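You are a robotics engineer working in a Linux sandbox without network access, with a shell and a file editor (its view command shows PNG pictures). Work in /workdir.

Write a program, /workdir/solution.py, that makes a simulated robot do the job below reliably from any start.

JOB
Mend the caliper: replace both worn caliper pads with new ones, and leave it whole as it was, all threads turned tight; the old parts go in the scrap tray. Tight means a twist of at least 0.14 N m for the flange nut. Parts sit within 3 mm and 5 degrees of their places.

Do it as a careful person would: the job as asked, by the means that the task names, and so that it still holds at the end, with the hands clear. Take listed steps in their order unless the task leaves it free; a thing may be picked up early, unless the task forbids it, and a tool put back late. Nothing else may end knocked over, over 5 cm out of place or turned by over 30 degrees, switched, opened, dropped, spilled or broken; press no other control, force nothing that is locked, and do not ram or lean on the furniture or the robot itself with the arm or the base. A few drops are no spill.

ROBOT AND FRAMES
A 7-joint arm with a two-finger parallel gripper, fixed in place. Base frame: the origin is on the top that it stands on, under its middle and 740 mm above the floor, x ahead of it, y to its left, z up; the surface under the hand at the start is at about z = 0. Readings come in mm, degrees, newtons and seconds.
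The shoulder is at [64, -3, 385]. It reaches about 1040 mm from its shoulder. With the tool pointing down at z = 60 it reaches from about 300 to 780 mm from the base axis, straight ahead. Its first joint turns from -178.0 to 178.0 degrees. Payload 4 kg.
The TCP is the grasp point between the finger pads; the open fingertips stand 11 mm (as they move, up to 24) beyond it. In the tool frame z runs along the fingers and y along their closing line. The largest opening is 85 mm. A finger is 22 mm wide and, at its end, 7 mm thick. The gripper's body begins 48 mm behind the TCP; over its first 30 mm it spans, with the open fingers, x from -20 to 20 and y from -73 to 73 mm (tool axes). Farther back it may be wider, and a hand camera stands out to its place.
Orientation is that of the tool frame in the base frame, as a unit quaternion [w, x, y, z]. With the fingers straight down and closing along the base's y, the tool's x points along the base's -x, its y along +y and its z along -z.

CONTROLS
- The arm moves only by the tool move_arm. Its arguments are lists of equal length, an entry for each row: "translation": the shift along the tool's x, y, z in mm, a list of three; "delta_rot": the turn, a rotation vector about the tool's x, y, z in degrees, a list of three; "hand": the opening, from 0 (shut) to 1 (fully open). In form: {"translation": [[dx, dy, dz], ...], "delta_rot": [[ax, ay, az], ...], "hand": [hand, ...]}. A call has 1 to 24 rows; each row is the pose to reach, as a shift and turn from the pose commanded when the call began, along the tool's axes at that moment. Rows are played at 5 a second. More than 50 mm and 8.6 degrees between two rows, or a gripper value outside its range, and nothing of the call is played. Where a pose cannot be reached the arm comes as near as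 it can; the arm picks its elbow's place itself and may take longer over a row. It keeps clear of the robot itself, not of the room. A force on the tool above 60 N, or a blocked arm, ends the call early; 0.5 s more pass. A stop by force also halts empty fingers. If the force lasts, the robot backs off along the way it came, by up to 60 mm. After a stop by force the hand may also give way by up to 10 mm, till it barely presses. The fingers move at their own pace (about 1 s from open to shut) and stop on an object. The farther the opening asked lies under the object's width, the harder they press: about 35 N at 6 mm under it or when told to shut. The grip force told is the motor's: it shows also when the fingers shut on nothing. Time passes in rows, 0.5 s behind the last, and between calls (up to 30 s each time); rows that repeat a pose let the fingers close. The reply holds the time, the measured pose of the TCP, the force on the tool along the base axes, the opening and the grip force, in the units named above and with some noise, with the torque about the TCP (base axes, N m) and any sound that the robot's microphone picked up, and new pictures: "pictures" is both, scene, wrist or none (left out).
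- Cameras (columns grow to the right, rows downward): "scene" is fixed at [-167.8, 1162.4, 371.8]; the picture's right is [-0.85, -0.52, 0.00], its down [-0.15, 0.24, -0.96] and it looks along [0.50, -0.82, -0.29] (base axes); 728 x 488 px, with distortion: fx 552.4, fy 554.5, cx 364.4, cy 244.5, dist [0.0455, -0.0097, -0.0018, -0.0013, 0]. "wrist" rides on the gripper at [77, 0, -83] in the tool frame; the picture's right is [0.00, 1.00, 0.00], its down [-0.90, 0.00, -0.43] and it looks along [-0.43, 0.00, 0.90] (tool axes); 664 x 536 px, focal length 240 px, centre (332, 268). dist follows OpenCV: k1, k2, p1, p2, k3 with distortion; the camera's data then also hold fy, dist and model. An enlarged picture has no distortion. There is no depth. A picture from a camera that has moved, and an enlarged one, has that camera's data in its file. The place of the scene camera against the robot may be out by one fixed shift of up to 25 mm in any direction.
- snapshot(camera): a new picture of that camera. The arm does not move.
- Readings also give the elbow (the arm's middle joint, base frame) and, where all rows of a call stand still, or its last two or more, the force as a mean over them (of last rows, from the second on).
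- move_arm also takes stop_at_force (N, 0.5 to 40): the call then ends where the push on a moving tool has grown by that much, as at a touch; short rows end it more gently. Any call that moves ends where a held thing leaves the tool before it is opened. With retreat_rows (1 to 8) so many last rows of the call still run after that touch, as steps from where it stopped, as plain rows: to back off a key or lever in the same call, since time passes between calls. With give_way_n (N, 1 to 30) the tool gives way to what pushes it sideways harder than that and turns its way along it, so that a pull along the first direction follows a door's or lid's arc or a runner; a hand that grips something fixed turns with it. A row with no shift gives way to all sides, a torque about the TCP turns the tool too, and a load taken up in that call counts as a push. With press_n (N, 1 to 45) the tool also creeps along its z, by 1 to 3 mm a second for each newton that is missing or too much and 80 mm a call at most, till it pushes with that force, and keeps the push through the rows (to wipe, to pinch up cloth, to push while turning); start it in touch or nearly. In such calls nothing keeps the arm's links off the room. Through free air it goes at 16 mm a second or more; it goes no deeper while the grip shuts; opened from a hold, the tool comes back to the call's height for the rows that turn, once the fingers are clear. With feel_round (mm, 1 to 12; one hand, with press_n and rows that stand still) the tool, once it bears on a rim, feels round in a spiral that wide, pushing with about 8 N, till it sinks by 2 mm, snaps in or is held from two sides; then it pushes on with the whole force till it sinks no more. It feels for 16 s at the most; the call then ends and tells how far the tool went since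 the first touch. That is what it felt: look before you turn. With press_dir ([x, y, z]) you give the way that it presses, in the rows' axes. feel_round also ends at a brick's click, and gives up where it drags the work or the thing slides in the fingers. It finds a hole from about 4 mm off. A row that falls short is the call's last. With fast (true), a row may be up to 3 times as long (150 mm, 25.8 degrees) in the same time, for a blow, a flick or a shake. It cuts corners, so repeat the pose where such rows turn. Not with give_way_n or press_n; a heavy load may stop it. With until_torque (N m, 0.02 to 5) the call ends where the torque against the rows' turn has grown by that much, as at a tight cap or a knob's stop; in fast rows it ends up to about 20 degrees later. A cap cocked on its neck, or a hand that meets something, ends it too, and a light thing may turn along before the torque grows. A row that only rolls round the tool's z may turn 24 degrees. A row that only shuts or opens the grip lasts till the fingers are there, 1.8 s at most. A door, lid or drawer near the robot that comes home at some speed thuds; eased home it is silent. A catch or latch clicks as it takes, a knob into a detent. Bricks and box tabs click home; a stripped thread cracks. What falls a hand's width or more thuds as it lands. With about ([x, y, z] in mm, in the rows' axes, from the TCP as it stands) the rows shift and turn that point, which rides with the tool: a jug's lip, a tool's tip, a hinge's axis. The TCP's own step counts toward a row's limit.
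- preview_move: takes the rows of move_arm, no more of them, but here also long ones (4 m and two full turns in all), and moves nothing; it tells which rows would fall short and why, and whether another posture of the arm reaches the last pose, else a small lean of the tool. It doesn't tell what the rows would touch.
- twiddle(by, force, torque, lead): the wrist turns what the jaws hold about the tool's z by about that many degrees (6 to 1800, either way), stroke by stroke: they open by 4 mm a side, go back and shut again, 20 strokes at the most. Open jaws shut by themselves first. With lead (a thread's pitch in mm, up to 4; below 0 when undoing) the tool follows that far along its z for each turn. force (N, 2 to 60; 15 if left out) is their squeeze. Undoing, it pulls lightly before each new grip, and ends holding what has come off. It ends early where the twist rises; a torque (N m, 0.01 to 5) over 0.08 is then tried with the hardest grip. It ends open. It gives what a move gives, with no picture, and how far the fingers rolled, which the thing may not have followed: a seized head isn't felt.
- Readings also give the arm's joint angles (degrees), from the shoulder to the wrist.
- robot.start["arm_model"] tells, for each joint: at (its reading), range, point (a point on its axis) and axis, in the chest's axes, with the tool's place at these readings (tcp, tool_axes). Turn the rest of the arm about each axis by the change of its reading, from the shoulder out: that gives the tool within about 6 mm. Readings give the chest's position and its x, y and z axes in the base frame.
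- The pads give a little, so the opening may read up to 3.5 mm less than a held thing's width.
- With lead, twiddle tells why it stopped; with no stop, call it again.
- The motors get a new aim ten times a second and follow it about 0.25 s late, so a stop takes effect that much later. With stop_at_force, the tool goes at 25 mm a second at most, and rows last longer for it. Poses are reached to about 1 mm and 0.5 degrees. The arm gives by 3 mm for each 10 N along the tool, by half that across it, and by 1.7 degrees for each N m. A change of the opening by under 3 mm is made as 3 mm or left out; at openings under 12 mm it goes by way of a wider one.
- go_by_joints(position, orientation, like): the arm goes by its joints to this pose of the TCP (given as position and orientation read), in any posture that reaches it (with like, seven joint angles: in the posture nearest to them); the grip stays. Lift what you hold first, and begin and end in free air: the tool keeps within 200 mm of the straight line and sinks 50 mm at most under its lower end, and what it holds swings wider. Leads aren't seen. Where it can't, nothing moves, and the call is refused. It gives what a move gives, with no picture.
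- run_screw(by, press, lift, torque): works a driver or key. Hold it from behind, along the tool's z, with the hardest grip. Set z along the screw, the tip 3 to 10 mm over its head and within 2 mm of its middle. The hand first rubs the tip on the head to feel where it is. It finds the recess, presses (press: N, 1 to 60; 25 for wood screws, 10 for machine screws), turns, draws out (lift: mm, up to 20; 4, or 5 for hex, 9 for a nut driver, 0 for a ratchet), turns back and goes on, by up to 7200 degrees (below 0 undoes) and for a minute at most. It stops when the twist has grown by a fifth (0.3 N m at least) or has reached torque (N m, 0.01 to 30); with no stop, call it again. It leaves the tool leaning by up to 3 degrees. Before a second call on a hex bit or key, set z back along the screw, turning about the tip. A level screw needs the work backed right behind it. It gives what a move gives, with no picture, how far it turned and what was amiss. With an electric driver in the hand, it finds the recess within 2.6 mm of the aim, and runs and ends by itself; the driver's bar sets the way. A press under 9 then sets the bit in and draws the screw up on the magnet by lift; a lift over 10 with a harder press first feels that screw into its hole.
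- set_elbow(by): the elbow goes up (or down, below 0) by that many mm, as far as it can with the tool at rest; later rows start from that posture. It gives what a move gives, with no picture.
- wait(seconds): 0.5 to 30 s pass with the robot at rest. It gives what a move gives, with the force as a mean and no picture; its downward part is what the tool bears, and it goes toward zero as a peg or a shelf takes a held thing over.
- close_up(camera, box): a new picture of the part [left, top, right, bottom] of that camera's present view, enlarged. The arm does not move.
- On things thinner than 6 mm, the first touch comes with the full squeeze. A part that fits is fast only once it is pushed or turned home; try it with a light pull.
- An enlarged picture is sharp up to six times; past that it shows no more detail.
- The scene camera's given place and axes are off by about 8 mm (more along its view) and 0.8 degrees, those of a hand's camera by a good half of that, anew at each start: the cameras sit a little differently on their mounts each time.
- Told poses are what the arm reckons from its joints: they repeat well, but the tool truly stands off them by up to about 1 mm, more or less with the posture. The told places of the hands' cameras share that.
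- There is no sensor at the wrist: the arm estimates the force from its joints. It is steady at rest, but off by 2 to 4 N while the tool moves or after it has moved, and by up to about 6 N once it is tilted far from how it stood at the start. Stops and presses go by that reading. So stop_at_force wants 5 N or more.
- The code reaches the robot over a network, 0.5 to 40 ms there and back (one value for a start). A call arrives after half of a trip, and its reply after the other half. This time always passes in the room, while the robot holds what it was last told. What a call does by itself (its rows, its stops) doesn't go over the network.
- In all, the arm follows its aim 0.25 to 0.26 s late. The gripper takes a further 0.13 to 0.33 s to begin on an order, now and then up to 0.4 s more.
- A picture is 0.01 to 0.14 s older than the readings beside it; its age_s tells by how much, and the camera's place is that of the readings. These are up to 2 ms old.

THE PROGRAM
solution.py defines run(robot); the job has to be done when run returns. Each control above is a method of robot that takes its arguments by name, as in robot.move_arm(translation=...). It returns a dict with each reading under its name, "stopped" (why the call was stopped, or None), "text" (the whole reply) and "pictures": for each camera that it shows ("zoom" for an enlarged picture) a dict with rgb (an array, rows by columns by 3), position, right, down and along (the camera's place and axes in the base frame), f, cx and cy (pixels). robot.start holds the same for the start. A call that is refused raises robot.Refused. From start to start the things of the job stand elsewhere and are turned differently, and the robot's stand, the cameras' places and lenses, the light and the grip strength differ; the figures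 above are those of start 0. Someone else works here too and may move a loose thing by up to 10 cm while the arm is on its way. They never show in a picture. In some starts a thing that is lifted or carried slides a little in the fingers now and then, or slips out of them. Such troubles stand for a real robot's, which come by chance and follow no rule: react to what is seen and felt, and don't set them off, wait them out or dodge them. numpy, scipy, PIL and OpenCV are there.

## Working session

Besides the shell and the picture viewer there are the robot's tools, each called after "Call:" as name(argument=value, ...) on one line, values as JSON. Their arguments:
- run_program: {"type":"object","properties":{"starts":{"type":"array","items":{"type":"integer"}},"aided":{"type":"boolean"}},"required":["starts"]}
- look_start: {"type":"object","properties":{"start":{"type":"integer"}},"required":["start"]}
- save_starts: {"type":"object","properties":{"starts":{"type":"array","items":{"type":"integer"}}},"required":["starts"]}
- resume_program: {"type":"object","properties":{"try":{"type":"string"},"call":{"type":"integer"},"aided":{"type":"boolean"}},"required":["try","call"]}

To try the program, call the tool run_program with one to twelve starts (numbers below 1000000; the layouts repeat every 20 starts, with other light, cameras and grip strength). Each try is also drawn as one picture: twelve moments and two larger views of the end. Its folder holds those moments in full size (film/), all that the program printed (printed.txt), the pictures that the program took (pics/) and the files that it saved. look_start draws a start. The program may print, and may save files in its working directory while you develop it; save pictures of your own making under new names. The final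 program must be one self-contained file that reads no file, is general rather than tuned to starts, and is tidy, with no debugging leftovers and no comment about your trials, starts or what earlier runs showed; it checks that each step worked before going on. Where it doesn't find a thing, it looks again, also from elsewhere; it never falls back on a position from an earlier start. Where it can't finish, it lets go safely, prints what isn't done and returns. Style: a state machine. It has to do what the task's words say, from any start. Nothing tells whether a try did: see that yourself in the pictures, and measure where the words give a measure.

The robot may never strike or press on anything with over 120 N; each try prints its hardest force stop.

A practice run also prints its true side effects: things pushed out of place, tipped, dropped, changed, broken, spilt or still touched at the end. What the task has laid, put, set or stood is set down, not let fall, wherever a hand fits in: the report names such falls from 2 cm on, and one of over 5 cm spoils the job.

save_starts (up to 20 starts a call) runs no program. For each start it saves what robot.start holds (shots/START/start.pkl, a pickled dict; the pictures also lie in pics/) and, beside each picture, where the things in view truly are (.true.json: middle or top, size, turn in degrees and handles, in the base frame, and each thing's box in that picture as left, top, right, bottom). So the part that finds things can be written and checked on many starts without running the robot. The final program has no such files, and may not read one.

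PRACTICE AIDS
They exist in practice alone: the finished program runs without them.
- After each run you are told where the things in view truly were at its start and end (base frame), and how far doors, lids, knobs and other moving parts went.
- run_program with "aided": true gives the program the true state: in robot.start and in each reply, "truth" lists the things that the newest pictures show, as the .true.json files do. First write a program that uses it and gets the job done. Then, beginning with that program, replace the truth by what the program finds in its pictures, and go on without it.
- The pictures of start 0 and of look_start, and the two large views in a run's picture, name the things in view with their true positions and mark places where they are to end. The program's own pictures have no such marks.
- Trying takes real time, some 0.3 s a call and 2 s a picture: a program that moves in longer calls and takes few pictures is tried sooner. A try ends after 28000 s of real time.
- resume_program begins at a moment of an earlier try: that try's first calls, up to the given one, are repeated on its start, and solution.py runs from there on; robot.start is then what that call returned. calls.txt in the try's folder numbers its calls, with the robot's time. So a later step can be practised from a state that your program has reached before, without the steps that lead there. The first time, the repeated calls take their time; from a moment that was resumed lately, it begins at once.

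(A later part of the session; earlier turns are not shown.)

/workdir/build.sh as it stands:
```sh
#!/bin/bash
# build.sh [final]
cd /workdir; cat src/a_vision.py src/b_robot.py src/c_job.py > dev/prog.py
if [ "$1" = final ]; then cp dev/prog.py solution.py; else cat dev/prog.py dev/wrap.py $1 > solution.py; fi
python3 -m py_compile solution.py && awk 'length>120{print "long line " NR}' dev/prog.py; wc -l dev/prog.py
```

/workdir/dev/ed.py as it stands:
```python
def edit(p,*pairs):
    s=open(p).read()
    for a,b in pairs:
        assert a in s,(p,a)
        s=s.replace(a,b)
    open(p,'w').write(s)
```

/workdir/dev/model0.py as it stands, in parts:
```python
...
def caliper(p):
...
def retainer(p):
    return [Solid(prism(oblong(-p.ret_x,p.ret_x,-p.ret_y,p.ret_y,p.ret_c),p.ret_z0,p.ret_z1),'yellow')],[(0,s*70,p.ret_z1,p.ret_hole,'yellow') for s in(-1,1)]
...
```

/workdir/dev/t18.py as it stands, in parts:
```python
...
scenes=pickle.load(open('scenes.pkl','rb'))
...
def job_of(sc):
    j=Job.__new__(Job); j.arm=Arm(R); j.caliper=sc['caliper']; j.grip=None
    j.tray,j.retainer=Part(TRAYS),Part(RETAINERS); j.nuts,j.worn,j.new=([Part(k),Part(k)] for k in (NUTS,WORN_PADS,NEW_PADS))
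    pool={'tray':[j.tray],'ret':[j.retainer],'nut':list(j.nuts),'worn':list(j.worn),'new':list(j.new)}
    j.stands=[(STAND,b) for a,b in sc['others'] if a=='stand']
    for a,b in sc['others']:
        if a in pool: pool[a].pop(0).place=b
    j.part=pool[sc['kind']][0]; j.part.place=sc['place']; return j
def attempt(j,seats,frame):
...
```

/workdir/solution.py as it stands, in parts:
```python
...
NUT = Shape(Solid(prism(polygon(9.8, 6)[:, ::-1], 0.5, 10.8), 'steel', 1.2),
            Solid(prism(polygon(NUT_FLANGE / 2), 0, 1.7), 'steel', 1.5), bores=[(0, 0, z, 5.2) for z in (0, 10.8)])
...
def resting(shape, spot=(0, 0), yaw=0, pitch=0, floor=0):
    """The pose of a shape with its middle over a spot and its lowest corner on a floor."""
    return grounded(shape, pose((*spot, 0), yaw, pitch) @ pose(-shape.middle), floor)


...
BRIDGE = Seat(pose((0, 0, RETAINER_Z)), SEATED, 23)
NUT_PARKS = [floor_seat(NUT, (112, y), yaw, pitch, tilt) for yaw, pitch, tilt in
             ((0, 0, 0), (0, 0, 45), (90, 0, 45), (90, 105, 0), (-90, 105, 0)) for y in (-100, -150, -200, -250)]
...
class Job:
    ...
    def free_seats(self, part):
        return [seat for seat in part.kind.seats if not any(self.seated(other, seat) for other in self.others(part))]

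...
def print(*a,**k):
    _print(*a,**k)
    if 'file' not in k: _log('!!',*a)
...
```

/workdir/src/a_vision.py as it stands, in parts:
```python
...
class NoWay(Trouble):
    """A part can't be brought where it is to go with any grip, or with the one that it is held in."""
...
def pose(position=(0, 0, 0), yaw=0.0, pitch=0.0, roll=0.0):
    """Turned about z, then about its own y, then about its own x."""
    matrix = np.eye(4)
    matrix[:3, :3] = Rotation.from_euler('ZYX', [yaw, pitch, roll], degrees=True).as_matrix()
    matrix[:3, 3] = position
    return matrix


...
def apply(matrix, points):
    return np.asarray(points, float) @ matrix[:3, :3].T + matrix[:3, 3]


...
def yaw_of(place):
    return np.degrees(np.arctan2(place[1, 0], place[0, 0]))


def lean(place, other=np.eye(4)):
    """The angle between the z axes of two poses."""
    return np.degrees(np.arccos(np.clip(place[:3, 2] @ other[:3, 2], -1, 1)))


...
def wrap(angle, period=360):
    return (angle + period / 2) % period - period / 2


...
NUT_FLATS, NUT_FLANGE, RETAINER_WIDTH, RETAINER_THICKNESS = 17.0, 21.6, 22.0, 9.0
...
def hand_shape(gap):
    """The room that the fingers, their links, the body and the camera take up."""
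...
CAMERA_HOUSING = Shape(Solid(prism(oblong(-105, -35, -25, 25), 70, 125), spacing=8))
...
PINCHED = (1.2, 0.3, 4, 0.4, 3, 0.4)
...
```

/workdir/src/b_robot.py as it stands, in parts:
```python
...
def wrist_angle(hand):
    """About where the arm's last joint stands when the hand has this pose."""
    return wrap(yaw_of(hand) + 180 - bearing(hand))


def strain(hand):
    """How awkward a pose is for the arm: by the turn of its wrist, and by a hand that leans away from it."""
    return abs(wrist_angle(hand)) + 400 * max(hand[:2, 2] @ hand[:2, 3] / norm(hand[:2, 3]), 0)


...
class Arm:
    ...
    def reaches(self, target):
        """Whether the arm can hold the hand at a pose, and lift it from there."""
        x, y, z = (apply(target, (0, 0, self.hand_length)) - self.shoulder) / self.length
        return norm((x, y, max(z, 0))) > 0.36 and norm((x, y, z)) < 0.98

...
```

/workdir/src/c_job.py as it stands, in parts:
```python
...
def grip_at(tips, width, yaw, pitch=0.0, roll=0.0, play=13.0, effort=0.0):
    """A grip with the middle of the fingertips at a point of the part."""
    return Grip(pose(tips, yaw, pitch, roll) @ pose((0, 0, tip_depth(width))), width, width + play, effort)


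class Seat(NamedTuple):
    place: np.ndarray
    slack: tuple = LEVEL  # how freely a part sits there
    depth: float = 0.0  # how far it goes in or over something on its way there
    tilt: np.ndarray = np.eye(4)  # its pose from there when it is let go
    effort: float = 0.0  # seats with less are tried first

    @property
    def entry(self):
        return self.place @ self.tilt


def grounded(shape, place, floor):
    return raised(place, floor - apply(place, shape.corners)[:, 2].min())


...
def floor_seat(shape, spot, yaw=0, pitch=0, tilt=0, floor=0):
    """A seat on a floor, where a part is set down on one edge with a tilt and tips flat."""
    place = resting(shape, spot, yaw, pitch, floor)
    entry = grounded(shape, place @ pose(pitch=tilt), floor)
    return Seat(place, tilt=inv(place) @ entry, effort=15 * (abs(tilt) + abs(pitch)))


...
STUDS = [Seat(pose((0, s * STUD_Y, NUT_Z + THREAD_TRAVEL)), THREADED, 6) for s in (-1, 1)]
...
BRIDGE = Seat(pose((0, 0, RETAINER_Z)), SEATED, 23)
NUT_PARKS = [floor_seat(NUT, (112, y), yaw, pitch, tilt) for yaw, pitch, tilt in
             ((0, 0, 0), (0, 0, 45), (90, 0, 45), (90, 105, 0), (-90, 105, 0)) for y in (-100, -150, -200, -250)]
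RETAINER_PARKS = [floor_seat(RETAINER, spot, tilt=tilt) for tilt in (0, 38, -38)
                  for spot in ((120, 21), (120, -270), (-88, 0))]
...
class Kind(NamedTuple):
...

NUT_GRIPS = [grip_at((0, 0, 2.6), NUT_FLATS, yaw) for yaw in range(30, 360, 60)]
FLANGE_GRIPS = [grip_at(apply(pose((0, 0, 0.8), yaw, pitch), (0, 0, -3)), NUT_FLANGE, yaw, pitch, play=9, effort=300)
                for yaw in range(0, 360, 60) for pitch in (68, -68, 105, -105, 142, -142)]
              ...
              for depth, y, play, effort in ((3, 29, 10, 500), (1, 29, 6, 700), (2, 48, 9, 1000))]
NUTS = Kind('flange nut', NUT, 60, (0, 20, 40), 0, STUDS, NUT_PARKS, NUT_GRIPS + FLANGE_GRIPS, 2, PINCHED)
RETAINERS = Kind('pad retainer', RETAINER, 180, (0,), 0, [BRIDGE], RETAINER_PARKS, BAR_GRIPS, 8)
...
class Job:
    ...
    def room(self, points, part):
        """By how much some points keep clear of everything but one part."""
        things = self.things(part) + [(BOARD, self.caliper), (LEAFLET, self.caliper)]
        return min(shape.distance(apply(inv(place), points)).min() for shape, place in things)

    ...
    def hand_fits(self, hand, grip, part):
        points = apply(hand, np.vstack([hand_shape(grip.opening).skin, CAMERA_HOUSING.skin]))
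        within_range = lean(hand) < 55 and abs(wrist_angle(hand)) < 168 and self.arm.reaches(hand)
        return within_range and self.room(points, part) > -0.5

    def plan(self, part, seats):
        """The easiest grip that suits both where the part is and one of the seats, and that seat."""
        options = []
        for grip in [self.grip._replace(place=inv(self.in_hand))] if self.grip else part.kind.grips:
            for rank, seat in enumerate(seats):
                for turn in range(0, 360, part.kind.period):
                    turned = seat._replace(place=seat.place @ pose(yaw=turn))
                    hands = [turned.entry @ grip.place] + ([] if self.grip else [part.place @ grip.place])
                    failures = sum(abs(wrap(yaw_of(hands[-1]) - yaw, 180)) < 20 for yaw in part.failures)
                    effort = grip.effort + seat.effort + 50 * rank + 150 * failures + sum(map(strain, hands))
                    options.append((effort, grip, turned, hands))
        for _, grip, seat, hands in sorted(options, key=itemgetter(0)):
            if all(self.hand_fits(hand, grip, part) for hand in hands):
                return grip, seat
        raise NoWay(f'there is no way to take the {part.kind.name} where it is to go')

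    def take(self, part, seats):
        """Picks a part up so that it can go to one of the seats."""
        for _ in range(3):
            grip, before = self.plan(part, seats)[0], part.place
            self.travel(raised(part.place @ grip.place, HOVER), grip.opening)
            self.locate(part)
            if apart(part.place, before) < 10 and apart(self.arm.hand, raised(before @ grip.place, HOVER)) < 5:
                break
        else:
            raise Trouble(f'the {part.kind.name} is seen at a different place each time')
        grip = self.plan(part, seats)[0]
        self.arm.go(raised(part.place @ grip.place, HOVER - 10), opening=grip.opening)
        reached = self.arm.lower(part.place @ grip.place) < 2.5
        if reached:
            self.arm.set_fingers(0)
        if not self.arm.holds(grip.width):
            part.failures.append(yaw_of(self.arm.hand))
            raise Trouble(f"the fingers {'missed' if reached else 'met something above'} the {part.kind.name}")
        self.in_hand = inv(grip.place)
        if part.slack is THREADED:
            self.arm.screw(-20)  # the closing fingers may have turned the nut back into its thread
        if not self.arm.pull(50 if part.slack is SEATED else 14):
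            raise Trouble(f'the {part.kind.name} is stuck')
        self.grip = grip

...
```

```bash
cd /workdir; cat runs/056_start160/printed.txt | head; tail -c 1500 runs/056_start160/solution.py; ./build.sh; cat > dev/t19.py <<'E'
"""planner on nuts lying in various ways"""
from t18 import *
sc=scenes[('054_start140',35)]
for spot in ((112,-150),(-85,-30),(75,60),(-30,-150)):
  for name,pitch in (('up',0),('down',180),('side',105),('side2',-105)):
    for yaw in (0,70,140,210,280):
        j=job_of(sc); j.retainer.place=j.caliper@BRIDGE.place
        j.part=j.nuts[0]; j.part.place=j.caliper@resting(NUT,spot,yaw,pitch)
        j.nuts[1].place=j.caliper@NUT_PARKS[3].place
        a=attempt(j,j.free_seats(j.part),j.caliper)
        print(spot,name,yaw,'SEAT',a)
        if 'NOWAY' in a: print('        PARK',attempt(j,j.part.kind.parks,j.caliper))
E
cd dev; timeout 550 python3 t19.py
```

```text
a 11.2 31.9 [251.6 480.6 129.8  90.2   0.  -19.2] [([267.0, 480.0, 104.0], 110)]
b 6.8 31.6 [253.4 479.9 139.8  90.1   0.1 -19.3] [([267.0, 480.0, 112.0], 110)]
c 6.8 31.4 [254.5 479.8 180.2  90.4   0.2 -19.6] [([268.0, 480.0, 152.0], 109)]
d0 6.8 31.8 [254.2 479.8 220.1  90.   -0.1   0.1] [([258.0, 480.0, 189.0], 89)]
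d1 6.8 32.0 [254.6 480.2 219.9  89.9   0.   25. ] [([245.0, 480.0, 191.0], 64)]
d2 6.8 32.0 [254.6 479.8 220.   90.1   0.   51.6] [([233.0, 480.0, 198.0], 38)]
 self.grip else '',_six(r[0].place@pose((0,0,-tip_depth(r[0].width)))),r[0].opening,'seat',_rel(r[1].place)[:2],round(lean(r[1].tilt))))
_wrap(Job,'caliper_in',lambda self,r,v:_log('  caliper',_rel(r)[:4]))
_wrap(Job,'calibrate',lambda self,r:_log('  mount',_six(self.eye.mount),'caliper',_six(self.caliper),'white',self.eye.white.round(2).tolist()))
_print=print
def print(*a,**k):
    _print(*a,**k)
    if 'file' not in k: _log('!!',*a)
def run(robot):
    job=Job(_Proxy(robot)); _J[0]=job
    try:
        #HOOK
        job.run()
    except Exception: _print(traceback.format_exc()[-200:]); _log(traceback.format_exc())
    _print('clock',job.arm.reading['clock'])
    pickle.dump(_PICS,open('pics.pkl','wb'))
def run(robot):
    robot.start.setdefault('arm_model',{'point':[[0,0,0],[64,-3,0],[0,0,0],[0,0,420],[0,0,0],[0,0,820],[0,0,0]],'tcp':[0,0,1100]})
    robot.start.setdefault('chest position',[0,0,385])
    arm=Arm(robot); arm.opening=0
    class J: pass
    j=J(); j.arm=arm; j.caliper=None; _J[0]=j
    def shot(tag):
        z=robot.close_up(camera='wrist',box=[182,210,482,452]); cv2.imwrite(f'z_{tag}.png',z['pictures']['zoom']['rgb'][...,::-1])
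        _print(tag,arm.gap,arm.reading['gripper_force'],_six(arm.hand),[(t['centre'],t['tilt']) for t in z.get('truth',[]) if 'retainer' in t['name']])
    shot('a'); arm.pull(10); shot('b'); arm.pull(40); shot('c')
    p=arm.hand[:3,3]+(0,0,40)
    for k,roll in enumerate((0,25,52)):
        arm.go(pose(p,90,0,roll)); shot('d%d'%k)
1477 dev/prog.py
(112, -150) up 0 SEAT grip [   0.     0.     2.6 -150.     0.     0. ] w17.0 o30.0 lean 0>0 tilt 0 0s
(112, -150) up 70 SEAT grip [  0.    0.    2.6 150.    0.    0. ] w17.0 o30.0 lean 0>0 tilt 0 0s
(112, -150) up 140 SEAT grip [ 0.   0.   2.6 90.   0.   0. ] w17.0 o30.0 lean 0>0 tilt 0 0s
(112, -150) up 210 SEAT grip [ 0.   0.   2.6 30.   0.   0. ] w17.0 o30.0 lean 0>0 tilt 0 0s
(112, -150) up 280 SEAT grip [  0.    0.    2.6 -30.    0.    0. ] w17.0 o30.0 lean 0>0 tilt 0 0s
(112, -150) down 0 SEAT NOWAY best room (1.3, 41) 0s
        PARK grip [  0.9   1.6   3.2  60.   38.  180. ] w21.6 o30.6 lean 38>37 tilt 0 2s
(112, -150) down 70 SEAT NOWAY best room (1.3, 29) 0s
        PARK grip [ -0.9   1.6   3.2 120.   38.  180. ] w21.6 o30.6 lean 38>37 tilt 0 2s
(112, -150) down 140 SEAT NOWAY best room (1.3, 34) 0s
        PARK grip [  0.9  -1.6   3.2 120.  -38.  180. ] w21.6 o30.6 lean 38>37 tilt 0 2s
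(112, -150) down 210 SEAT NOWAY best room (1.3, 29) 0s
        PARK grip [  1.8   0.    3.2 180.  -38.  180. ] w21.6 o30.6 lean 38>37 tilt 0 2s
(112, -150) down 280 SEAT NOWAY best room (1.3, 29) 0s
        PARK grip [  1.8  -0.    3.2  -0.   38.  180. ] w21.6 o30.6 lean 38>37 tilt 0 2s
(112, -150) side 0 SEAT NOWAY best room (8.4, 9) 0s
        PARK grip [  2.8   0.   -0.3   0.  -68.    0. ] w21.6 o30.6 lean 37>23 tilt 45 1s
(112, -150) side 70 SEAT NOWAY best room (8.4, 26) 0s
        PARK grip [  2.8  -0.   -0.3 180.   68.    0. ] w21.6 o30.6 lean 37>23 tilt 45 1s
(112, -150) side 140 SEAT NOWAY best room (8.4, 26) 0s
        PARK grip [  2.8   0.   -0.3   0.  -68.    0. ] w21.6 o30.6 lean 37>23 tilt 45 1s
(112, -150) side 210 SEAT NOWAY best room (8.4, 26) 0s
        PARK grip [  2.8   0.   -0.3   0.  -68.    0. ] w21.6 o30.6 lean 37>23 tilt 45 1s
(112, -150) side 280 SEAT NOWAY best room (8.4, 26) 0s
        PARK grip [  2.8  -0.   -0.3 180.   68.    0. ] w21.6 o30.6 lean 37>23 tilt 45 1s
(112, -150) side2 0 SEAT NOWAY best room (8.4, 27) 0s
        PARK grip [ -2.9   0.    1.6 180.   75.  180. ] w21.6 o30.6 lean 0>0 tilt 0 2s
(112, -150) side2 70 SEAT NOWAY best room (8.4, 8) 0s
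        PARK grip [ -2.9   0.    1.6  -0.  -75.  180. ] w21.6 o30.6 lean 0>0 tilt 0 2s
(112, -150) side2 140 SEAT NOWAY best room (8.4, 27) 0s
        PARK grip [ -2.9   0.    1.6 180.   75.  180. ] w21.6 o30.6 lean 0>0 tilt 0 2s
(112, -150) side2 210 SEAT NOWAY best room (8.4, 8) 0s
        PARK grip [ -2.9   0.    1.6 180.   75.  180. ] w21.6 o30.6 lean 0>0 tilt 0 2s
(112, -150) side2 280 SEAT NOWAY best room (8.4, 8) 0s
        PARK grip [ -2.9   0.    1.6 180.   75.  180. ] w21.6 o30.6 lean 0>0 tilt 0 2s
(-85, -30) up 0 SEAT NOWAY best room (-3.3, 3) 1s
        PARK NOWAY best room (-3.3, 3) 4s
(-85, -30) up 70 SEAT NOWAY best room (-1.8, 4) 1s
        PARK NOWAY best room (-1.8, 4) 4s
(-85, -30) up 140 SEAT NOWAY best room (-1.4, 3) 1s
        PARK NOWAY best room (-1.4, 3) 4s
(-85, -30) up 210 SEAT grip [  0.    0.    2.6 -30.    0.    0. ] w17.0 o30.0 lean 0>0 tilt 0 0s
(-85, -30) up 280 SEAT grip [  0.    0.    2.6 -90.    0.    0. ] w17.0 o30.0 lean 0>0 tilt 0 0s
(-85, -30) down 0 SEAT NOWAY best room (1.3, 29) 0s
        PARK grip [ -1.8   0.    3.2 180.   38.  180. ] w21.6 o30.6 lean 38>37 tilt 0 2s
(-85, -30) down 70 SEAT NOWAY best room (1.3, 16) 0s
        PARK grip [  -0.9   -1.6    3.2 -120.    38.  -180. ] w21.6 o30.6 lean 38>37 tilt 0 2s
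(-85, -30) down 140 SEAT NOWAY best room (1.3, 41) 0s
        PARK grip [  0.9  -1.6   3.2 -60.   38.  180. ] w21.6 o30.6 lean 38>37 tilt 0 2s
(-85, -30) down 210 SEAT NOWAY best room (1.3, 34) 0s
        PARK grip [  0.9   1.6   3.2  60.   38.  180. ] w21.6 o30.6 lean 38>37 tilt 0 2s
(-85, -30) down 280 SEAT NOWAY best room (1.3, 40) 0s
        PARK grip [ -0.9   1.6   3.2 120.   38.  180. ] w21.6 o30.6 lean 38>37 tilt 0 2s
(-85, -30) side 0 SEAT NOWAY best room (8.4, 9) 0s
        PARK grip [  2.9  -0.    1.6  -0.   75.  180. ] w21.6 o30.6 lean 0>0 tilt 0 3s
(-85, -30) side 70 SEAT NOWAY best room (-2.2, 28) 0s
        PARK NOWAY best room (-2.2, 28) 4s
(-85, -30) side 140 SEAT NOWAY best room (1.6, 24) 0s
        PARK grip [  2.8  -0.   -0.3 180.   68.    0. ] w21.6 o30.6 lean 37>23 tilt 45 1s
(-85, -30) side 210 SEAT NOWAY best room (2.2, 24) 0s
        PARK grip [  2.8  -0.   -0.3 180.   68.    0. ] w21.6 o30.6 lean 37>23 tilt 45 1s
(-85, -30) side 280 SEAT NOWAY best room (-8.9, 28) 0s
        PARK NOWAY best room (-8.9, 28) 4s
(-85, -30) side2 0 SEAT NOWAY best room (2.6, 8) 0s
        PARK grip [ -2.9   0.    1.6 180.   75.  180. ] w21.6 o30.6 lean 0>0 tilt 0 2s
(-85, -30) side2 70 SEAT NOWAY best room (-7.7, 25) 0s
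        PARK NOWAY best room (-7.7, 25) 4s
(-85, -30) side2 140 SEAT NOWAY best room (2.2, 10) 0s
        PARK grip [ -1.8   0.    3.2 180.   38.  180. ] w21.6 o30.6 lean 37>37 tilt 0 3s
(-85, -30) side2 210 SEAT NOWAY best room (2.2, 10) 0s
        PARK grip [ -1.8   0.    3.2 180.   38.  180. ] w21.6 o30.6 lean 37>37 tilt 0 2s
(-85, -30) side2 280 SEAT NOWAY best room (-9.5, 25) 0s
        PARK NOWAY best room (-9.5, 25) 4s
(75, 60) up 0 SEAT NOWAY best room (-4.6, 3) 1s
        PARK NOWAY best room (-4.6, 3) 4s
(75, 60) up 70 SEAT NOWAY best room (-4.6, 2) 1s
        PARK NOWAY best room (-4.6, 2) 4s
(75, 60) up 140 SEAT NOWAY best room (-9.0, 3) 1s
        PARK NOWAY best room (-9.0, 3) 4s
(75, 60) up 210 SEAT NOWAY best room (-3.0, 5) 1s
        PARK NOWAY best room (-3.0, 5) 4s
(75, 60) up 280 SEAT grip [  0.    0.    2.6 -90.    0.    0. ] w17.0 o30.0 lean 0>0 tilt 0 0s
(75, 60) down 0 SEAT NOWAY best room (1.3, 28) 0s
        PARK NOWAY best room (1.3, 28) 4s
(75, 60) down 70 SEAT NOWAY best room (1.3, 34) 0s
        PARK NOWAY best room (1.3, 34) 4s
(75, 60) down 140 SEAT NOWAY best room (1.3, 40) 0s
        PARK NOWAY best room (1.3, 40) 4s
(75, 60) down 210 SEAT NOWAY best room (1.3, 29) 0s
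        PARK grip [ -0.9  -1.6   3.2  60.  -38.  180. ] w21.6 o30.6 lean 38>37 tilt 0 3s
(75, 60) down 280 SEAT NOWAY best room (1.3, 41) 0s
        PARK grip [  0.9  -1.6   3.2 120.  -38.  180. ] w21.6 o30.6 lean 38>37 tilt 0 3s
(75, 60) side 0 SEAT NOWAY best room (2.2, 24) 0s
        PARK NOWAY best room (2.2, 24) 4s
(75, 60) side 70 SEAT NOWAY best room (-4.6, 7) 0s
        PARK NOWAY best room (-4.6, 7) 4s
(75, 60) side 140 SEAT NOWAY best room (-1.6, 28) 0s
        PARK NOWAY best room (-1.6, 28) 4s
(75, 60) side 210 SEAT NOWAY best room (2.2, 11) 0s
        PARK NOWAY best room (2.2, 11) 4s
(75, 60) side 280 SEAT NOWAY best room (-10.0, 24) 0s
        PARK NOWAY best room (-10.0, 24) 4s
(75, 60) side2 0 SEAT NOWAY best room (2.2, 10) 0s
        PARK grip [ -2.9   0.    1.6 180.   75.  180. ] w21.6 o30.6 lean 0>0 tilt 0 2s
(75, 60) side2 70 SEAT NOWAY best room (-2.9, 10) 0s
        PARK NOWAY best room (-2.9, 10) 4s
(75, 60) side2 140 SEAT NOWAY best room (-8.4, 25) 0s
        PARK NOWAY best room (-8.4, 25) 4s
(75, 60) side2 210 SEAT NOWAY best room (-0.1, 25) 0s
        PARK NOWAY best room (-0.1, 25) 4s
(75, 60) side2 280 SEAT NOWAY best room (-9.6, 27) 0s
        PARK NOWAY best room (-9.6, 27) 4s
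(-30, -150) up 0 SEAT grip [  0.    0.    2.6 -90.    0.    0. ] w17.0 o30.0 lean 0>0 tilt 0 0s
(-30, -150) up 70 SEAT grip [  0.    0.    2.6 150.    0.    0. ] w17.0 o30.0 lean 0>0 tilt 0 0s
(-30, -150) up 140 SEAT grip [ 0.   0.   2.6 90.   0.   0. ] w17.0 o30.0 lean 0>0 tilt 0 0s
(-30, -150) up 210 SEAT NOWAY best room (3.3, 3) 1s
        PARK NOWAY best room (3.3, 3) 4s
(-30, -150) up 280 SEAT NOWAY best room (3.3, 5) 1s
        PARK NOWAY best room (3.3, 5) 4s
(-30, -150) down 0 SEAT NOWAY best room (1.2, 28) 0s
        PARK grip [  1.8  -0.    3.2  -0.   38.  180. ] w21.6 o30.6 lean 38>37 tilt 0 3s
(-30, -150) down 70 SEAT NOWAY best room (-3.7, 29) 0s
        PARK NOWAY best room (-3.7, 29) 4s
(-30, -150) down 140 SEAT NOWAY best room (-1.8, 16) 0s
        PARK NOWAY best room (-1.8, 16) 4s
(-30, -150) down 210 SEAT NOWAY best room (-1.9, 34) 0s
        PARK NOWAY best room (-1.9, 34) 4s
(-30, -150) down 280 SEAT NOWAY best room (-1.9, 23) 0s
        PARK NOWAY best room (-1.9, 23) 4s
(-30, -150) side 0 SEAT NOWAY best room (-0.4, 7) 0s
        PARK grip [  2.8   0.   -0.3   0.  -68.    0. ] w21.6 o30.6 lean 37>23 tilt 45 2s
(-30, -150) side 70 SEAT NOWAY best room (8.3, 26) 0s
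        PARK grip [  2.9  -0.    1.6  -0.   75.  180. ] w21.6 o30.6 lean 0>0 tilt 0 3s
(-30, -150) side 140 SEAT NOWAY best room (-4.6, 9) 0s
        PARK NOWAY best room (-4.6, 9) 4s
(-30, -150) side 210 SEAT NOWAY best room (1.9, 9) 0s
        PARK grip [  2.9   0.    1.6 180.  -75.  180. ] w21.6 o30.6 lean 0>0 tilt 0 3s
(-30, -150) side 280 SEAT NOWAY best room (5.4, 26) 0s
        PARK grip [  2.9   0.    1.6 180.  -75.  180. ] w21.6 o30.6 lean 0>0 tilt 0 3s
(-30, -150) side2 0 SEAT NOWAY best room (1.9, 10) 0s
        PARK grip [ -1.8   0.    3.2 180.   38.  180. ] w21.6 o30.6 lean 37>37 tilt 0 3s
(-30, -150) side2 70 SEAT NOWAY best room (8.4, 8) 0s
        PARK grip [ -2.9   0.    1.6  -0.  -75.  180. ] w21.6 o30.6 lean 0>0 tilt 0 3s
(-30, -150) side2 140 SEAT NOWAY best room (-3.2, 27) 0s
        PARK NOWAY best room (-3.2, 27) 4s
(-30, -150) side2 210 SEAT NOWAY best room (-3.5, 27) 0s
        PARK NOWAY best room (-3.5, 27) 4s
(-30, -150) side2 280 SEAT NOWAY best room (-0.6, 27) 0s
        PARK NOWAY best room (-0.6, 27) 4s
```

```bash
cd /workdir; cat dev/ed.py; python3 - <<'E'
import sys; sys.path.insert(0,'dev')
from ed import edit
edit('src/c_job.py',
("""    @property
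    def entry(self):
        return self.place @ self.tilt
""","""    @property
    def entry(self):
        return self.place @ self.tilt

    def turned(self, angle):
        \"\"\"The same seat for a part that is turned about its own z.\"\"\"
        return self._replace(place=self.place @ pose(yaw=angle), tilt=pose(yaw=-angle) @ self.tilt @ pose(yaw=angle))
"""),
("""NUT_PARKS = [floor_seat(NUT, (112, y), yaw, pitch, tilt) for yaw, pitch, tilt in
             ((0, 0, 0), (0, 0, 45), (90, 0, 45), (90, 105, 0), (-90, 105, 0)) for y in (-100, -150, -200, -250)]
""","""NUT_PARKS = [floor_seat(NUT, (112, y)) for y in (-100, -150, -200, -250)]
NUT_PARKS += [floor_seat(NUT, (112, y), yaw, pitch, tilt) for pitch, tilt in ((0, 45), (105, 0))
              for yaw in (0, 90, 180, 270) for y in (-150, -200, -250)]
"""),
("""FLANGE_GRIPS = [""","""CORNER_GRIPS = [grip_at((0, 0, 2.6), NUT_FLATS + 2, yaw, effort=250) for yaw in range(0, 360, 15) if yaw % 60 != 30]
FLANGE_GRIPS = ["""),
("""NUTS = Kind('flange nut', NUT, 60, (0, 20, 40), 0, STUDS, NUT_PARKS, NUT_GRIPS + FLANGE_GRIPS, 2, PINCHED)""",
"""NUTS = Kind('flange nut', NUT, 60, (0, 20, 40), 0, STUDS, NUT_PARKS, FLAT_GRIPS + CORNER_GRIPS + FLANGE_GRIPS,
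            reach=2, held_slack=PINCHED)"""),
("""                for turn in range(0, 360, part.kind.period):
                    turned = seat._replace(place=seat.place @ pose(yaw=turn))
""","""                for turned in map(seat.turned, range(0, 360, part.kind.period)):
"""),
)
E
sed -i 's/NUT_GRIPS/FLAT_GRIPS/g' src/c_job.py; grep -n "FLAT_GRIPS" src/c_job.py; ./build.sh; cd dev; timeout 550 python3 t19.py | awk '/PARK/{print "   ",$0;next}{print}' | cut -c1-130 | grep -A1 -E 'NOWAY|up' | grep -v '^--' | paste -sd' ' | sed -E 's/ (\([-0-9]+, [-0-9]+\) [a-z])/\n\1/g; s/SEAT NOWAY best room \([^)]*\) [0-9]+s//; s/ +/ /g' | cut -c1-150
```

```text
def edit(p,*pairs):
    s=open(p).read()
    for a,b in pairs:
        assert a in s,(p,a)
        s=s.replace(a,b)
    open(p,'w').write(s)
87:FLAT_GRIPS = [grip_at((0, 0, 2.6), NUT_FLATS, yaw) for yaw in range(30, 360, 60)]
103:NUTS = Kind('flange nut', NUT, 60, (0, 20, 40), 0, STUDS, NUT_PARKS, FLAT_GRIPS + CORNER_GRIPS + FLANGE_GRIPS,
467:            hands = [nut.place @ grip.place for grip in FLAT_GRIPS]
470:        self.travel(raised(hand(), 40), FLAT_GRIPS[0].opening)
485:            self.arm.stroke(way, FLAT_GRIPS[0].opening)
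502:        self.arm.set_fingers(FLAT_GRIPS[0].opening)
1483 dev/prog.py
```

```bash
cd /workdir/dev; sed -i 's/for yaw in (0,70,140,210,280)/for yaw in (0,70,210)/' t19.py; (timeout 560 python3 -u t19.py > /tmp/t19.txt; true); cat /tmp/t19.txt | paste -sd' ' | sed -E 's/ (\([-0-9]+, [-0-9]+\) [a-z])/\n\1/g; s/SEAT NOWAY best room \([^)]*\) [0-9]+s//; s/ +/ /g' | cut -c1-150; nproc
```

```text
(112, -150) up 0 SEAT grip [ 0. 0. 2.6 -150. 0. 0. ] w17.0 o30.0 lean 0>0 tilt 0 0s
(112, -150) up 70 SEAT grip [ 0. 0. 2.6 150. 0. 0. ] w17.0 o30.0 lean 0>0 tilt 0 0s
(112, -150) up 210 SEAT grip [ 0. 0. 2.6 30. 0. 0. ] w17.0 o30.0 lean 0>0 tilt 0 0s
(112, -150) down 0 PARK grip [ -0.9 1.6 3.2 -60. -38. 180. ] w21.6 o30.6 lean 38>37 tilt 0 10s
(112, -150) down 70 SEAT NOWAY best room (1.3, 47) 2s PARK grip [ -0.9 1.6 3.2 120. 38. 180. ] w21.6 o30.6 lean 38>37 tilt 0 10s
(112, -150) down 210 SEAT NOWAY best room (1.3, 47) 2s PARK grip [ 1.8 0. 3.2 180. -38. 180. ] w21.6 o30.6 lean 38>37 tilt 0 10s
(112, -150) side 0 SEAT NOWAY best room (8.4, 27) 1s PARK grip [ 2.8 0. -0.3 0. -68. 0. ] w21.6 o30.6 lean 37>23 tilt 45 4s
(112, -150) side 70 SEAT NOWAY best room (8.4, 44) 1s PARK grip [ 2.8 -0. -0.3 180. 68. 0. ] w21.6 o30.6 lean 37>23 tilt 45 3s
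(112, -150) side 210 SEAT NOWAY best room (8.4, 44) 1s PARK grip [ 2.8 0. -0.3 0. -68. 0. ] w21.6 o30.6 lean 37>23 tilt 45 3s
(112, -150) side2 0 SEAT NOWAY best room (8.4, 45) 1s PARK grip [-2.8 0. -0.3 0. 68. 0. ] w21.6 o30.6 lean 37>23 tilt 45 3s
(112, -150) side2 70 SEAT NOWAY best room (8.4, 26) 2s PARK grip [ -2.8 0. -0.3 180. -68. 0. ] w21.6 o30.6 lean 37>23 tilt 45 3s
(112, -150) side2 210 SEAT NOWAY best room (8.4, 26) 2s PARK grip [ -2.8 0. -0.3 180. -68. 0. ] w21.6 o30.6 lean 37>23 tilt 45 4s
(-85, -30) up 0 SEAT grip [ 0. 0. 2.6 -165. 0. 0. ] w19.0 o32.0 lean 0>0 tilt 0 1s
(-85, -30) up 70 SEAT grip [ 0. 0. 2.6 120. 0. 0. ] w19.0 o32.0 lean 0>0 tilt 0 1s
(-85, -30) up 210 SEAT grip [ 0. 0. 2.6 -30. 0. 0. ] w17.0 o30.0 lean 0>0 tilt 0 0s
(-85, -30) down 0 SEAT NOWAY best room (1.3, 47) 2s PARK grip [ -1.8 0. 3.2 180. 38. 180. ] w21.6 o30.6 lean 38>37 tilt 0 10s
(-85, -30) down 70 SEAT NOWAY best room (1.3, 34) 2s PARK grip [ -0.9 -1.6 3.2 -120. 38. -180. ] w21.6 o30.6 lean 38>37 tilt 0 10s
(-85, -30) down 210 SEAT NOWAY best room (1.3, 52) 2s PARK grip [ 0.9 1.6 3.2 60. 38. 180. ] w21.6 o30.6 lean 38>37 tilt 0 10s
(-85, -30) side 0 SEAT NOWAY best room (8.4, 27) 2s PARK grip [ 2.9 -0. 1.6 -0. 75. 180. ] w21.6 o30.6 lean 0>0 tilt 0 10s
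(-85, -30) side 70 SEAT NOWAY best room (-2.2, 46) 2s PARK NOWAY best room (-2.2, 46) 12s
(-85, -30) side 210 SEAT NOWAY best room (2.2, 42) 2s PARK grip [ 2.8 0. -0.3 0. -68. 0. ] w21.6 o30.6 lean 37>23 tilt 45 4s
(-85, -30) side2 0 SEAT NOWAY best room (2.6, 26) 2s PARK grip [-2.8 0. -0.3 0. 68. 0. ] w21.6 o30.6 lean 37>23 tilt 45 3s
(-85, -30) side2 70 SEAT NOWAY best room (-7.7, 43) 2s PARK NOWAY best room (-7.7, 43) 12s
(-85, -30) side2 210 SEAT NOWAY best room (2.2, 28) 2s PARK grip [ -1.8 0. 3.2 180. 38. 180. ] w21.6 o30.6 lean 37>37 tilt 0 10s
(75, 60) up 0 SEAT NOWAY best room (-1.4, 16) 3s PARK NOWAY best room (-1.4, 16) 14s
(75, 60) up 70 SEAT grip [ 0. 0. 2.6 120. 0. 0. ] w19.0 o32.0 lean 0>0 tilt 0 1s
(75, 60) up 210 SEAT NOWAY best room (-1.4, 23) 3s PARK NOWAY best room (-1.4, 23) 14s
(75, 60) down 0 SEAT NOWAY best room (1.3, 46) 2s PARK NOWAY best room (1.3, 46) 12s
(75, 60) down 70 SEAT NOWAY best room (1.3, 52) 2s PARK NOWAY best room (1.3, 52) 12s
(75, 60) down 210 SEAT NOWAY best room (1.3, 47) 2s PARK grip [ -0.9 -1.6 3.2 60. -38. 180. ] w21.6 o30.6 lean 38>37 tilt 0 10s
(75, 60) side 0 SEAT NOWAY best room (2.2, 42) 2s PARK NOWAY best room (2.2, 42) 12s
(75, 60) side 70 SEAT NOWAY best room (-4.6, 25) 2s PARK NOWAY best room (-4.6, 25) 12s
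(75, 60) side 210 SEAT NOWAY best room (2.2, 29) 2s PARK NOWAY best room (2.2, 29) 12s
(75, 60) side2 0 SEAT NOWAY best room (2.2, 28) 2s PARK grip [ -2.9 0. 1.6 180. 75. 180. ] w21.6 o30.6 lean 0>0 tilt 0 10s
(75, 60) side2 70 SEAT NOWAY best room (-2.9, 28) 2s PARK NOWAY best room (-2.9, 28) 13s
(75, 60) side2 210 SEAT NOWAY best room (-0.1, 43) 2s PARK NOWAY best room (-0.1, 43) 12s
(-30, -150) up 0 SEAT grip [ 0. 0. 2.6 -90. 0. 0. ] w17.0 o30.0 lean 0>0 tilt 0 0s
(-30, -150) up 70 SEAT grip [ 0. 0. 2.6 150. 0. 0. ] w17.0 o30.0 lean 0>0 tilt 0 0s
(-30, -150) up 210 SEAT grip [ 0. 0. 2.6 15. 0. 0. ] w19.0 o32.0 lean 0>0 tilt 0 1s
(-30, -150) down 0 SEAT NOWAY best room (1.2, 46) 2s PARK grip [ 1.8 -0. 3.2 -0. 38. 180. ] w21.6 o30.6 lean 38>37 tilt 0 11s
(-30, -150) down 70 SEAT NOWAY best room (-3.7, 47) 2s PARK NOWAY best room (-3.7, 47) 13s
(-30, -150) down 210 SEAT NOWAY best room (-1.9, 52) 2s PARK NOWAY best room (-1.9, 52) 13s
(-30, -150) side 0 SEAT NOWAY best room (-0.4, 25) 2s PARK grip [ 2.8 0. -0.3 0. -68. 0. ] w21.6 o30.6 lean 37>23 tilt 45 4s
(-30, -150) side 70 SEAT NOWAY best room (8.3, 44) 2s PARK grip [ 2.9 -0. 1.6 -0. 75. 180. ] w21.6 o30.6 lean 0>0 tilt 0 10s
(-30, -150) side 210 SEAT NOWAY best room (1.9, 27) 2s PARK grip [ 2.9 0. 1.6 180. -75. 180. ] w21.6 o30.6 lean 0>0 tilt 0 10s
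(-30, -150) side2 0 SEAT NOWAY best room (1.9, 28) 2s PARK grip [ -1.8 0. 3.2 180. 38. 180. ] w21.6 o30.6 lean 37>37 tilt 0 11s
(-30, -150) side2 70 SEAT NOWAY best room (8.4, 26) 2s PARK grip [ -2.9 0. 1.6 -0. -75. 180. ] w21.6 o30.6 lean 0>0 tilt 0 10s
(-30, -150) side2 210 SEAT NOWAY best room (-3.5, 45) 1s PARK NOWAY best room (-3.5, 45) 11s
2
```

```bash
cd /workdir; python3 - <<'E'
import sys; sys.path.insert(0,'dev')
from ed import edit
s=open('src/c_job.py').read()
a=s.index("    def plan(self, part, seats):"); b=s.index("    def take(self, part, seats):")
new='''    def usable_grips(self, part):
        """The grips in which a part can be taken, each with its whole effort; or the one that it is held in."""
        if self.grip:
            yield self.grip._replace(place=inv(self.in_hand))
            return
        for grip in part.kind.grips:
            if self.hand_fits(hand := part.place @ grip.place, grip, part):
                failures = sum(abs(wrap(yaw_of(hand) - yaw, 180)) < 20 for yaw in part.failures)
                yield grip._replace(effort=grip.effort + strain(hand) + 150 * failures)

    def plan(self, part, seats):
        """The easiest grip that suits both where the part is and one of the seats, and that seat."""
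        options = [(grip.effort + seat.effort + 50 * rank + strain(turned.entry @ grip.place), grip, turned)
                   for grip in self.usable_grips(part) for rank, seat in enumerate(seats)
                   for turned in map(seat.turned, range(0, 360, part.kind.period))]
        for _, grip, seat in sorted(options, key=itemgetter(0)):
            if self.hand_fits(seat.entry @ grip.place, grip, part):
                return grip, seat
        raise NoWay(f'there is no way to take the {part.kind.name} where it is to go')

'''
open('src/c_job.py','w').write(s[:a]+new+s[b:])
edit('src/c_job.py',("""        points = apply(hand, np.vstack([hand_shape(grip.opening).skin, CAMERA_HOUSING.skin]))
        within_range = lean(hand) < 55 and abs(wrist_angle(hand)) < 168 and self.arm.reaches(hand)
        return within_range and self.room(points, part) > -0.5
""","""        if lean(hand) > 55 or abs(wrist_angle(hand)) > 168 or not self.arm.reaches(hand):
            return False
        return self.room(apply(hand, np.vstack([hand_shape(grip.opening).skin, CAMERA_HOUSING.skin])), part) > -0.5
"""))
E
./build.sh dev/x11.py; cd dev; (timeout 500 python3 -u t19.py > /tmp/t19b.txt; true); diff <(sed -E 's/ [0-9]+s$//' /tmp/t19.txt) <(sed -E 's/ [0-9]+s$//' /tmp/t19b.txt); grep -oE '[0-9]+s$' /tmp/t19b.txt | sort | uniq -c; python3 t18.py
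```

```text
1488 dev/prog.py
     86 0s
('054_start140', 35) ret [   1.4    4.    84.5  -17.1  -17.7 -180. ]
    park NOWAY best room None 0s
('054_start141', 35) ret [  -8.4   -0.    91.8 -179.7  -69.3  179.6]
    park grip [ 4.  0.  4. 90.  0. 90.] w9.0 o23.0 lean 21>52 tilt 38 0s
('054_start144', 35) ret [  0.1   4.2 100.8  11.    0.4   0.1]
    park grip [  0.   29.    1.5 -90.    0.    0. ] w22.0 o35.0 lean 0>0 tilt 0 0s
('054_start145', 40) ret [  10.1   -4.1   85.1 -173.8  -89.6   -5.9]
    park grip [ 4.  0.  4. 90.  0. 90.] w9.0 o23.0 lean 0>52 tilt 38 0s
('054_start146', 35) ret [   0.1   -5.3  100.9 -172.7   -0.3   -0.1]
    park grip [  0.  -29.    1.5  90.    0.    0. ] w22.0 o35.0 lean 0>0 tilt 0 0s
('054_start148', 35) ret [  5.4  -0.4  96.7 179.2 -46.9   0.2]
    park grip [  4. -29.   4.  90.   0.  90.] w9.0 o23.0 lean 43>52 tilt 38 0s
('054_start149', 40) ret [ -3.4  -4.8  81.5 161.8 -37.2  -1.9]
    park grip [  4. -29.   4.  90.   0.  90.] w9.0 o23.0 lean 53>52 tilt 38 0s
('054_start150', 35) ret [   0.1   -1.6   79.1 -165.1    0.1    0.2]
    park grip [  0.   29.    1.5 -90.    0.    0. ] w22.0 o35.0 lean 0>0 tilt 0 0s
('054_start153', 35) ret [ -2.   -1.  100.9 174.2   0.6  -0.1]
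    park grip [  0.  -29.    1.5  90.    0.    0. ] w22.0 o35.0 lean 1>0 tilt 0 0s
('054_start153', 47) ret [ -2.   -1.  100.7 174.2   0.7  -0.1]
    park grip [  0.  -29.    1.5  90.    0.    0. ] w22.0 o35.0 lean 1>0 tilt 0 0s
('054_start153', 60) worn [ 17.2  -1.1  78.6 157.9  89.9 -29.3]
    tray grip [ -5.6   0.   53.5   0.  -42.    0. ] w28.0 o41.0 lean 48>27 tilt 21 0s
    park grip [  3. -29.  22.  90.   0. -90.] w44.0 o54.0 lean 0>0 tilt 0 0s
('054_start153', 69) worn [  79.3 -298.1    2.1   12.7  -89.5 -164.8]
    tray NOWAY best room (1.6, 19) 0s
    park grip [ -3.  29.  22. -90.   0. -90.] w44.0 o54.0 lean 1>0 tilt 0 0s
('054_start153', 85) worn [  75.7 -290.4    4.6  144.6   89.8  116.6]
    tray NOWAY best room (4.4, 16) 0s
    park grip [  3. -29.  22.  90.   0. -90.] w44.0 o54.0 lean 0>0 tilt 0 0s
('054_start157', 35) ret [-4.9  9.1 88.8 13.  -5.7 -9.9]
    park grip [  0.   29.    1.5 -90.    0.    0. ] w22.0 o35.0 lean 11>0 tilt 0 0s
('054_start157', 48) worn [ 22.8  -3.8  73.5 170.6   0.3  -0.1]
    tray grip [ -8.2   0.   54.9 180.  -42.    0. ] w28.0 o41.0 lean 42>27 tilt 21 0s
    park grip [  5.6   0.   53.5 180.  -42.    0. ] w28.0 o41.0 lean 42>48 tilt 0 0s
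('054_start157', 57) new [  30.6 -235.6   12.8   -8.1   -0.2    0.1]
    seat grip [  0.    0.   48.7 -90.    0.    0. ] w5.0 o18.0 lean 0>0 tilt 0 0s
    park grip [  0.    0.   48.7 -90.    0.    0. ] w5.0 o18.0 lean 0>50 tilt 40 0s
('054_start157', 65) new [ -43.7 -226.8   13.1   -6.5   -0.5   -0.1]
    seat grip [ -8.2   0.   54.9 180.  -42.    0. ] w28.0 o41.0 lean 42>42 tilt 0 0s
    park grip [  5.6   0.   53.5 180.  -42.    0. ] w28.0 o41.0 lean 42>48 tilt 0 0s
```

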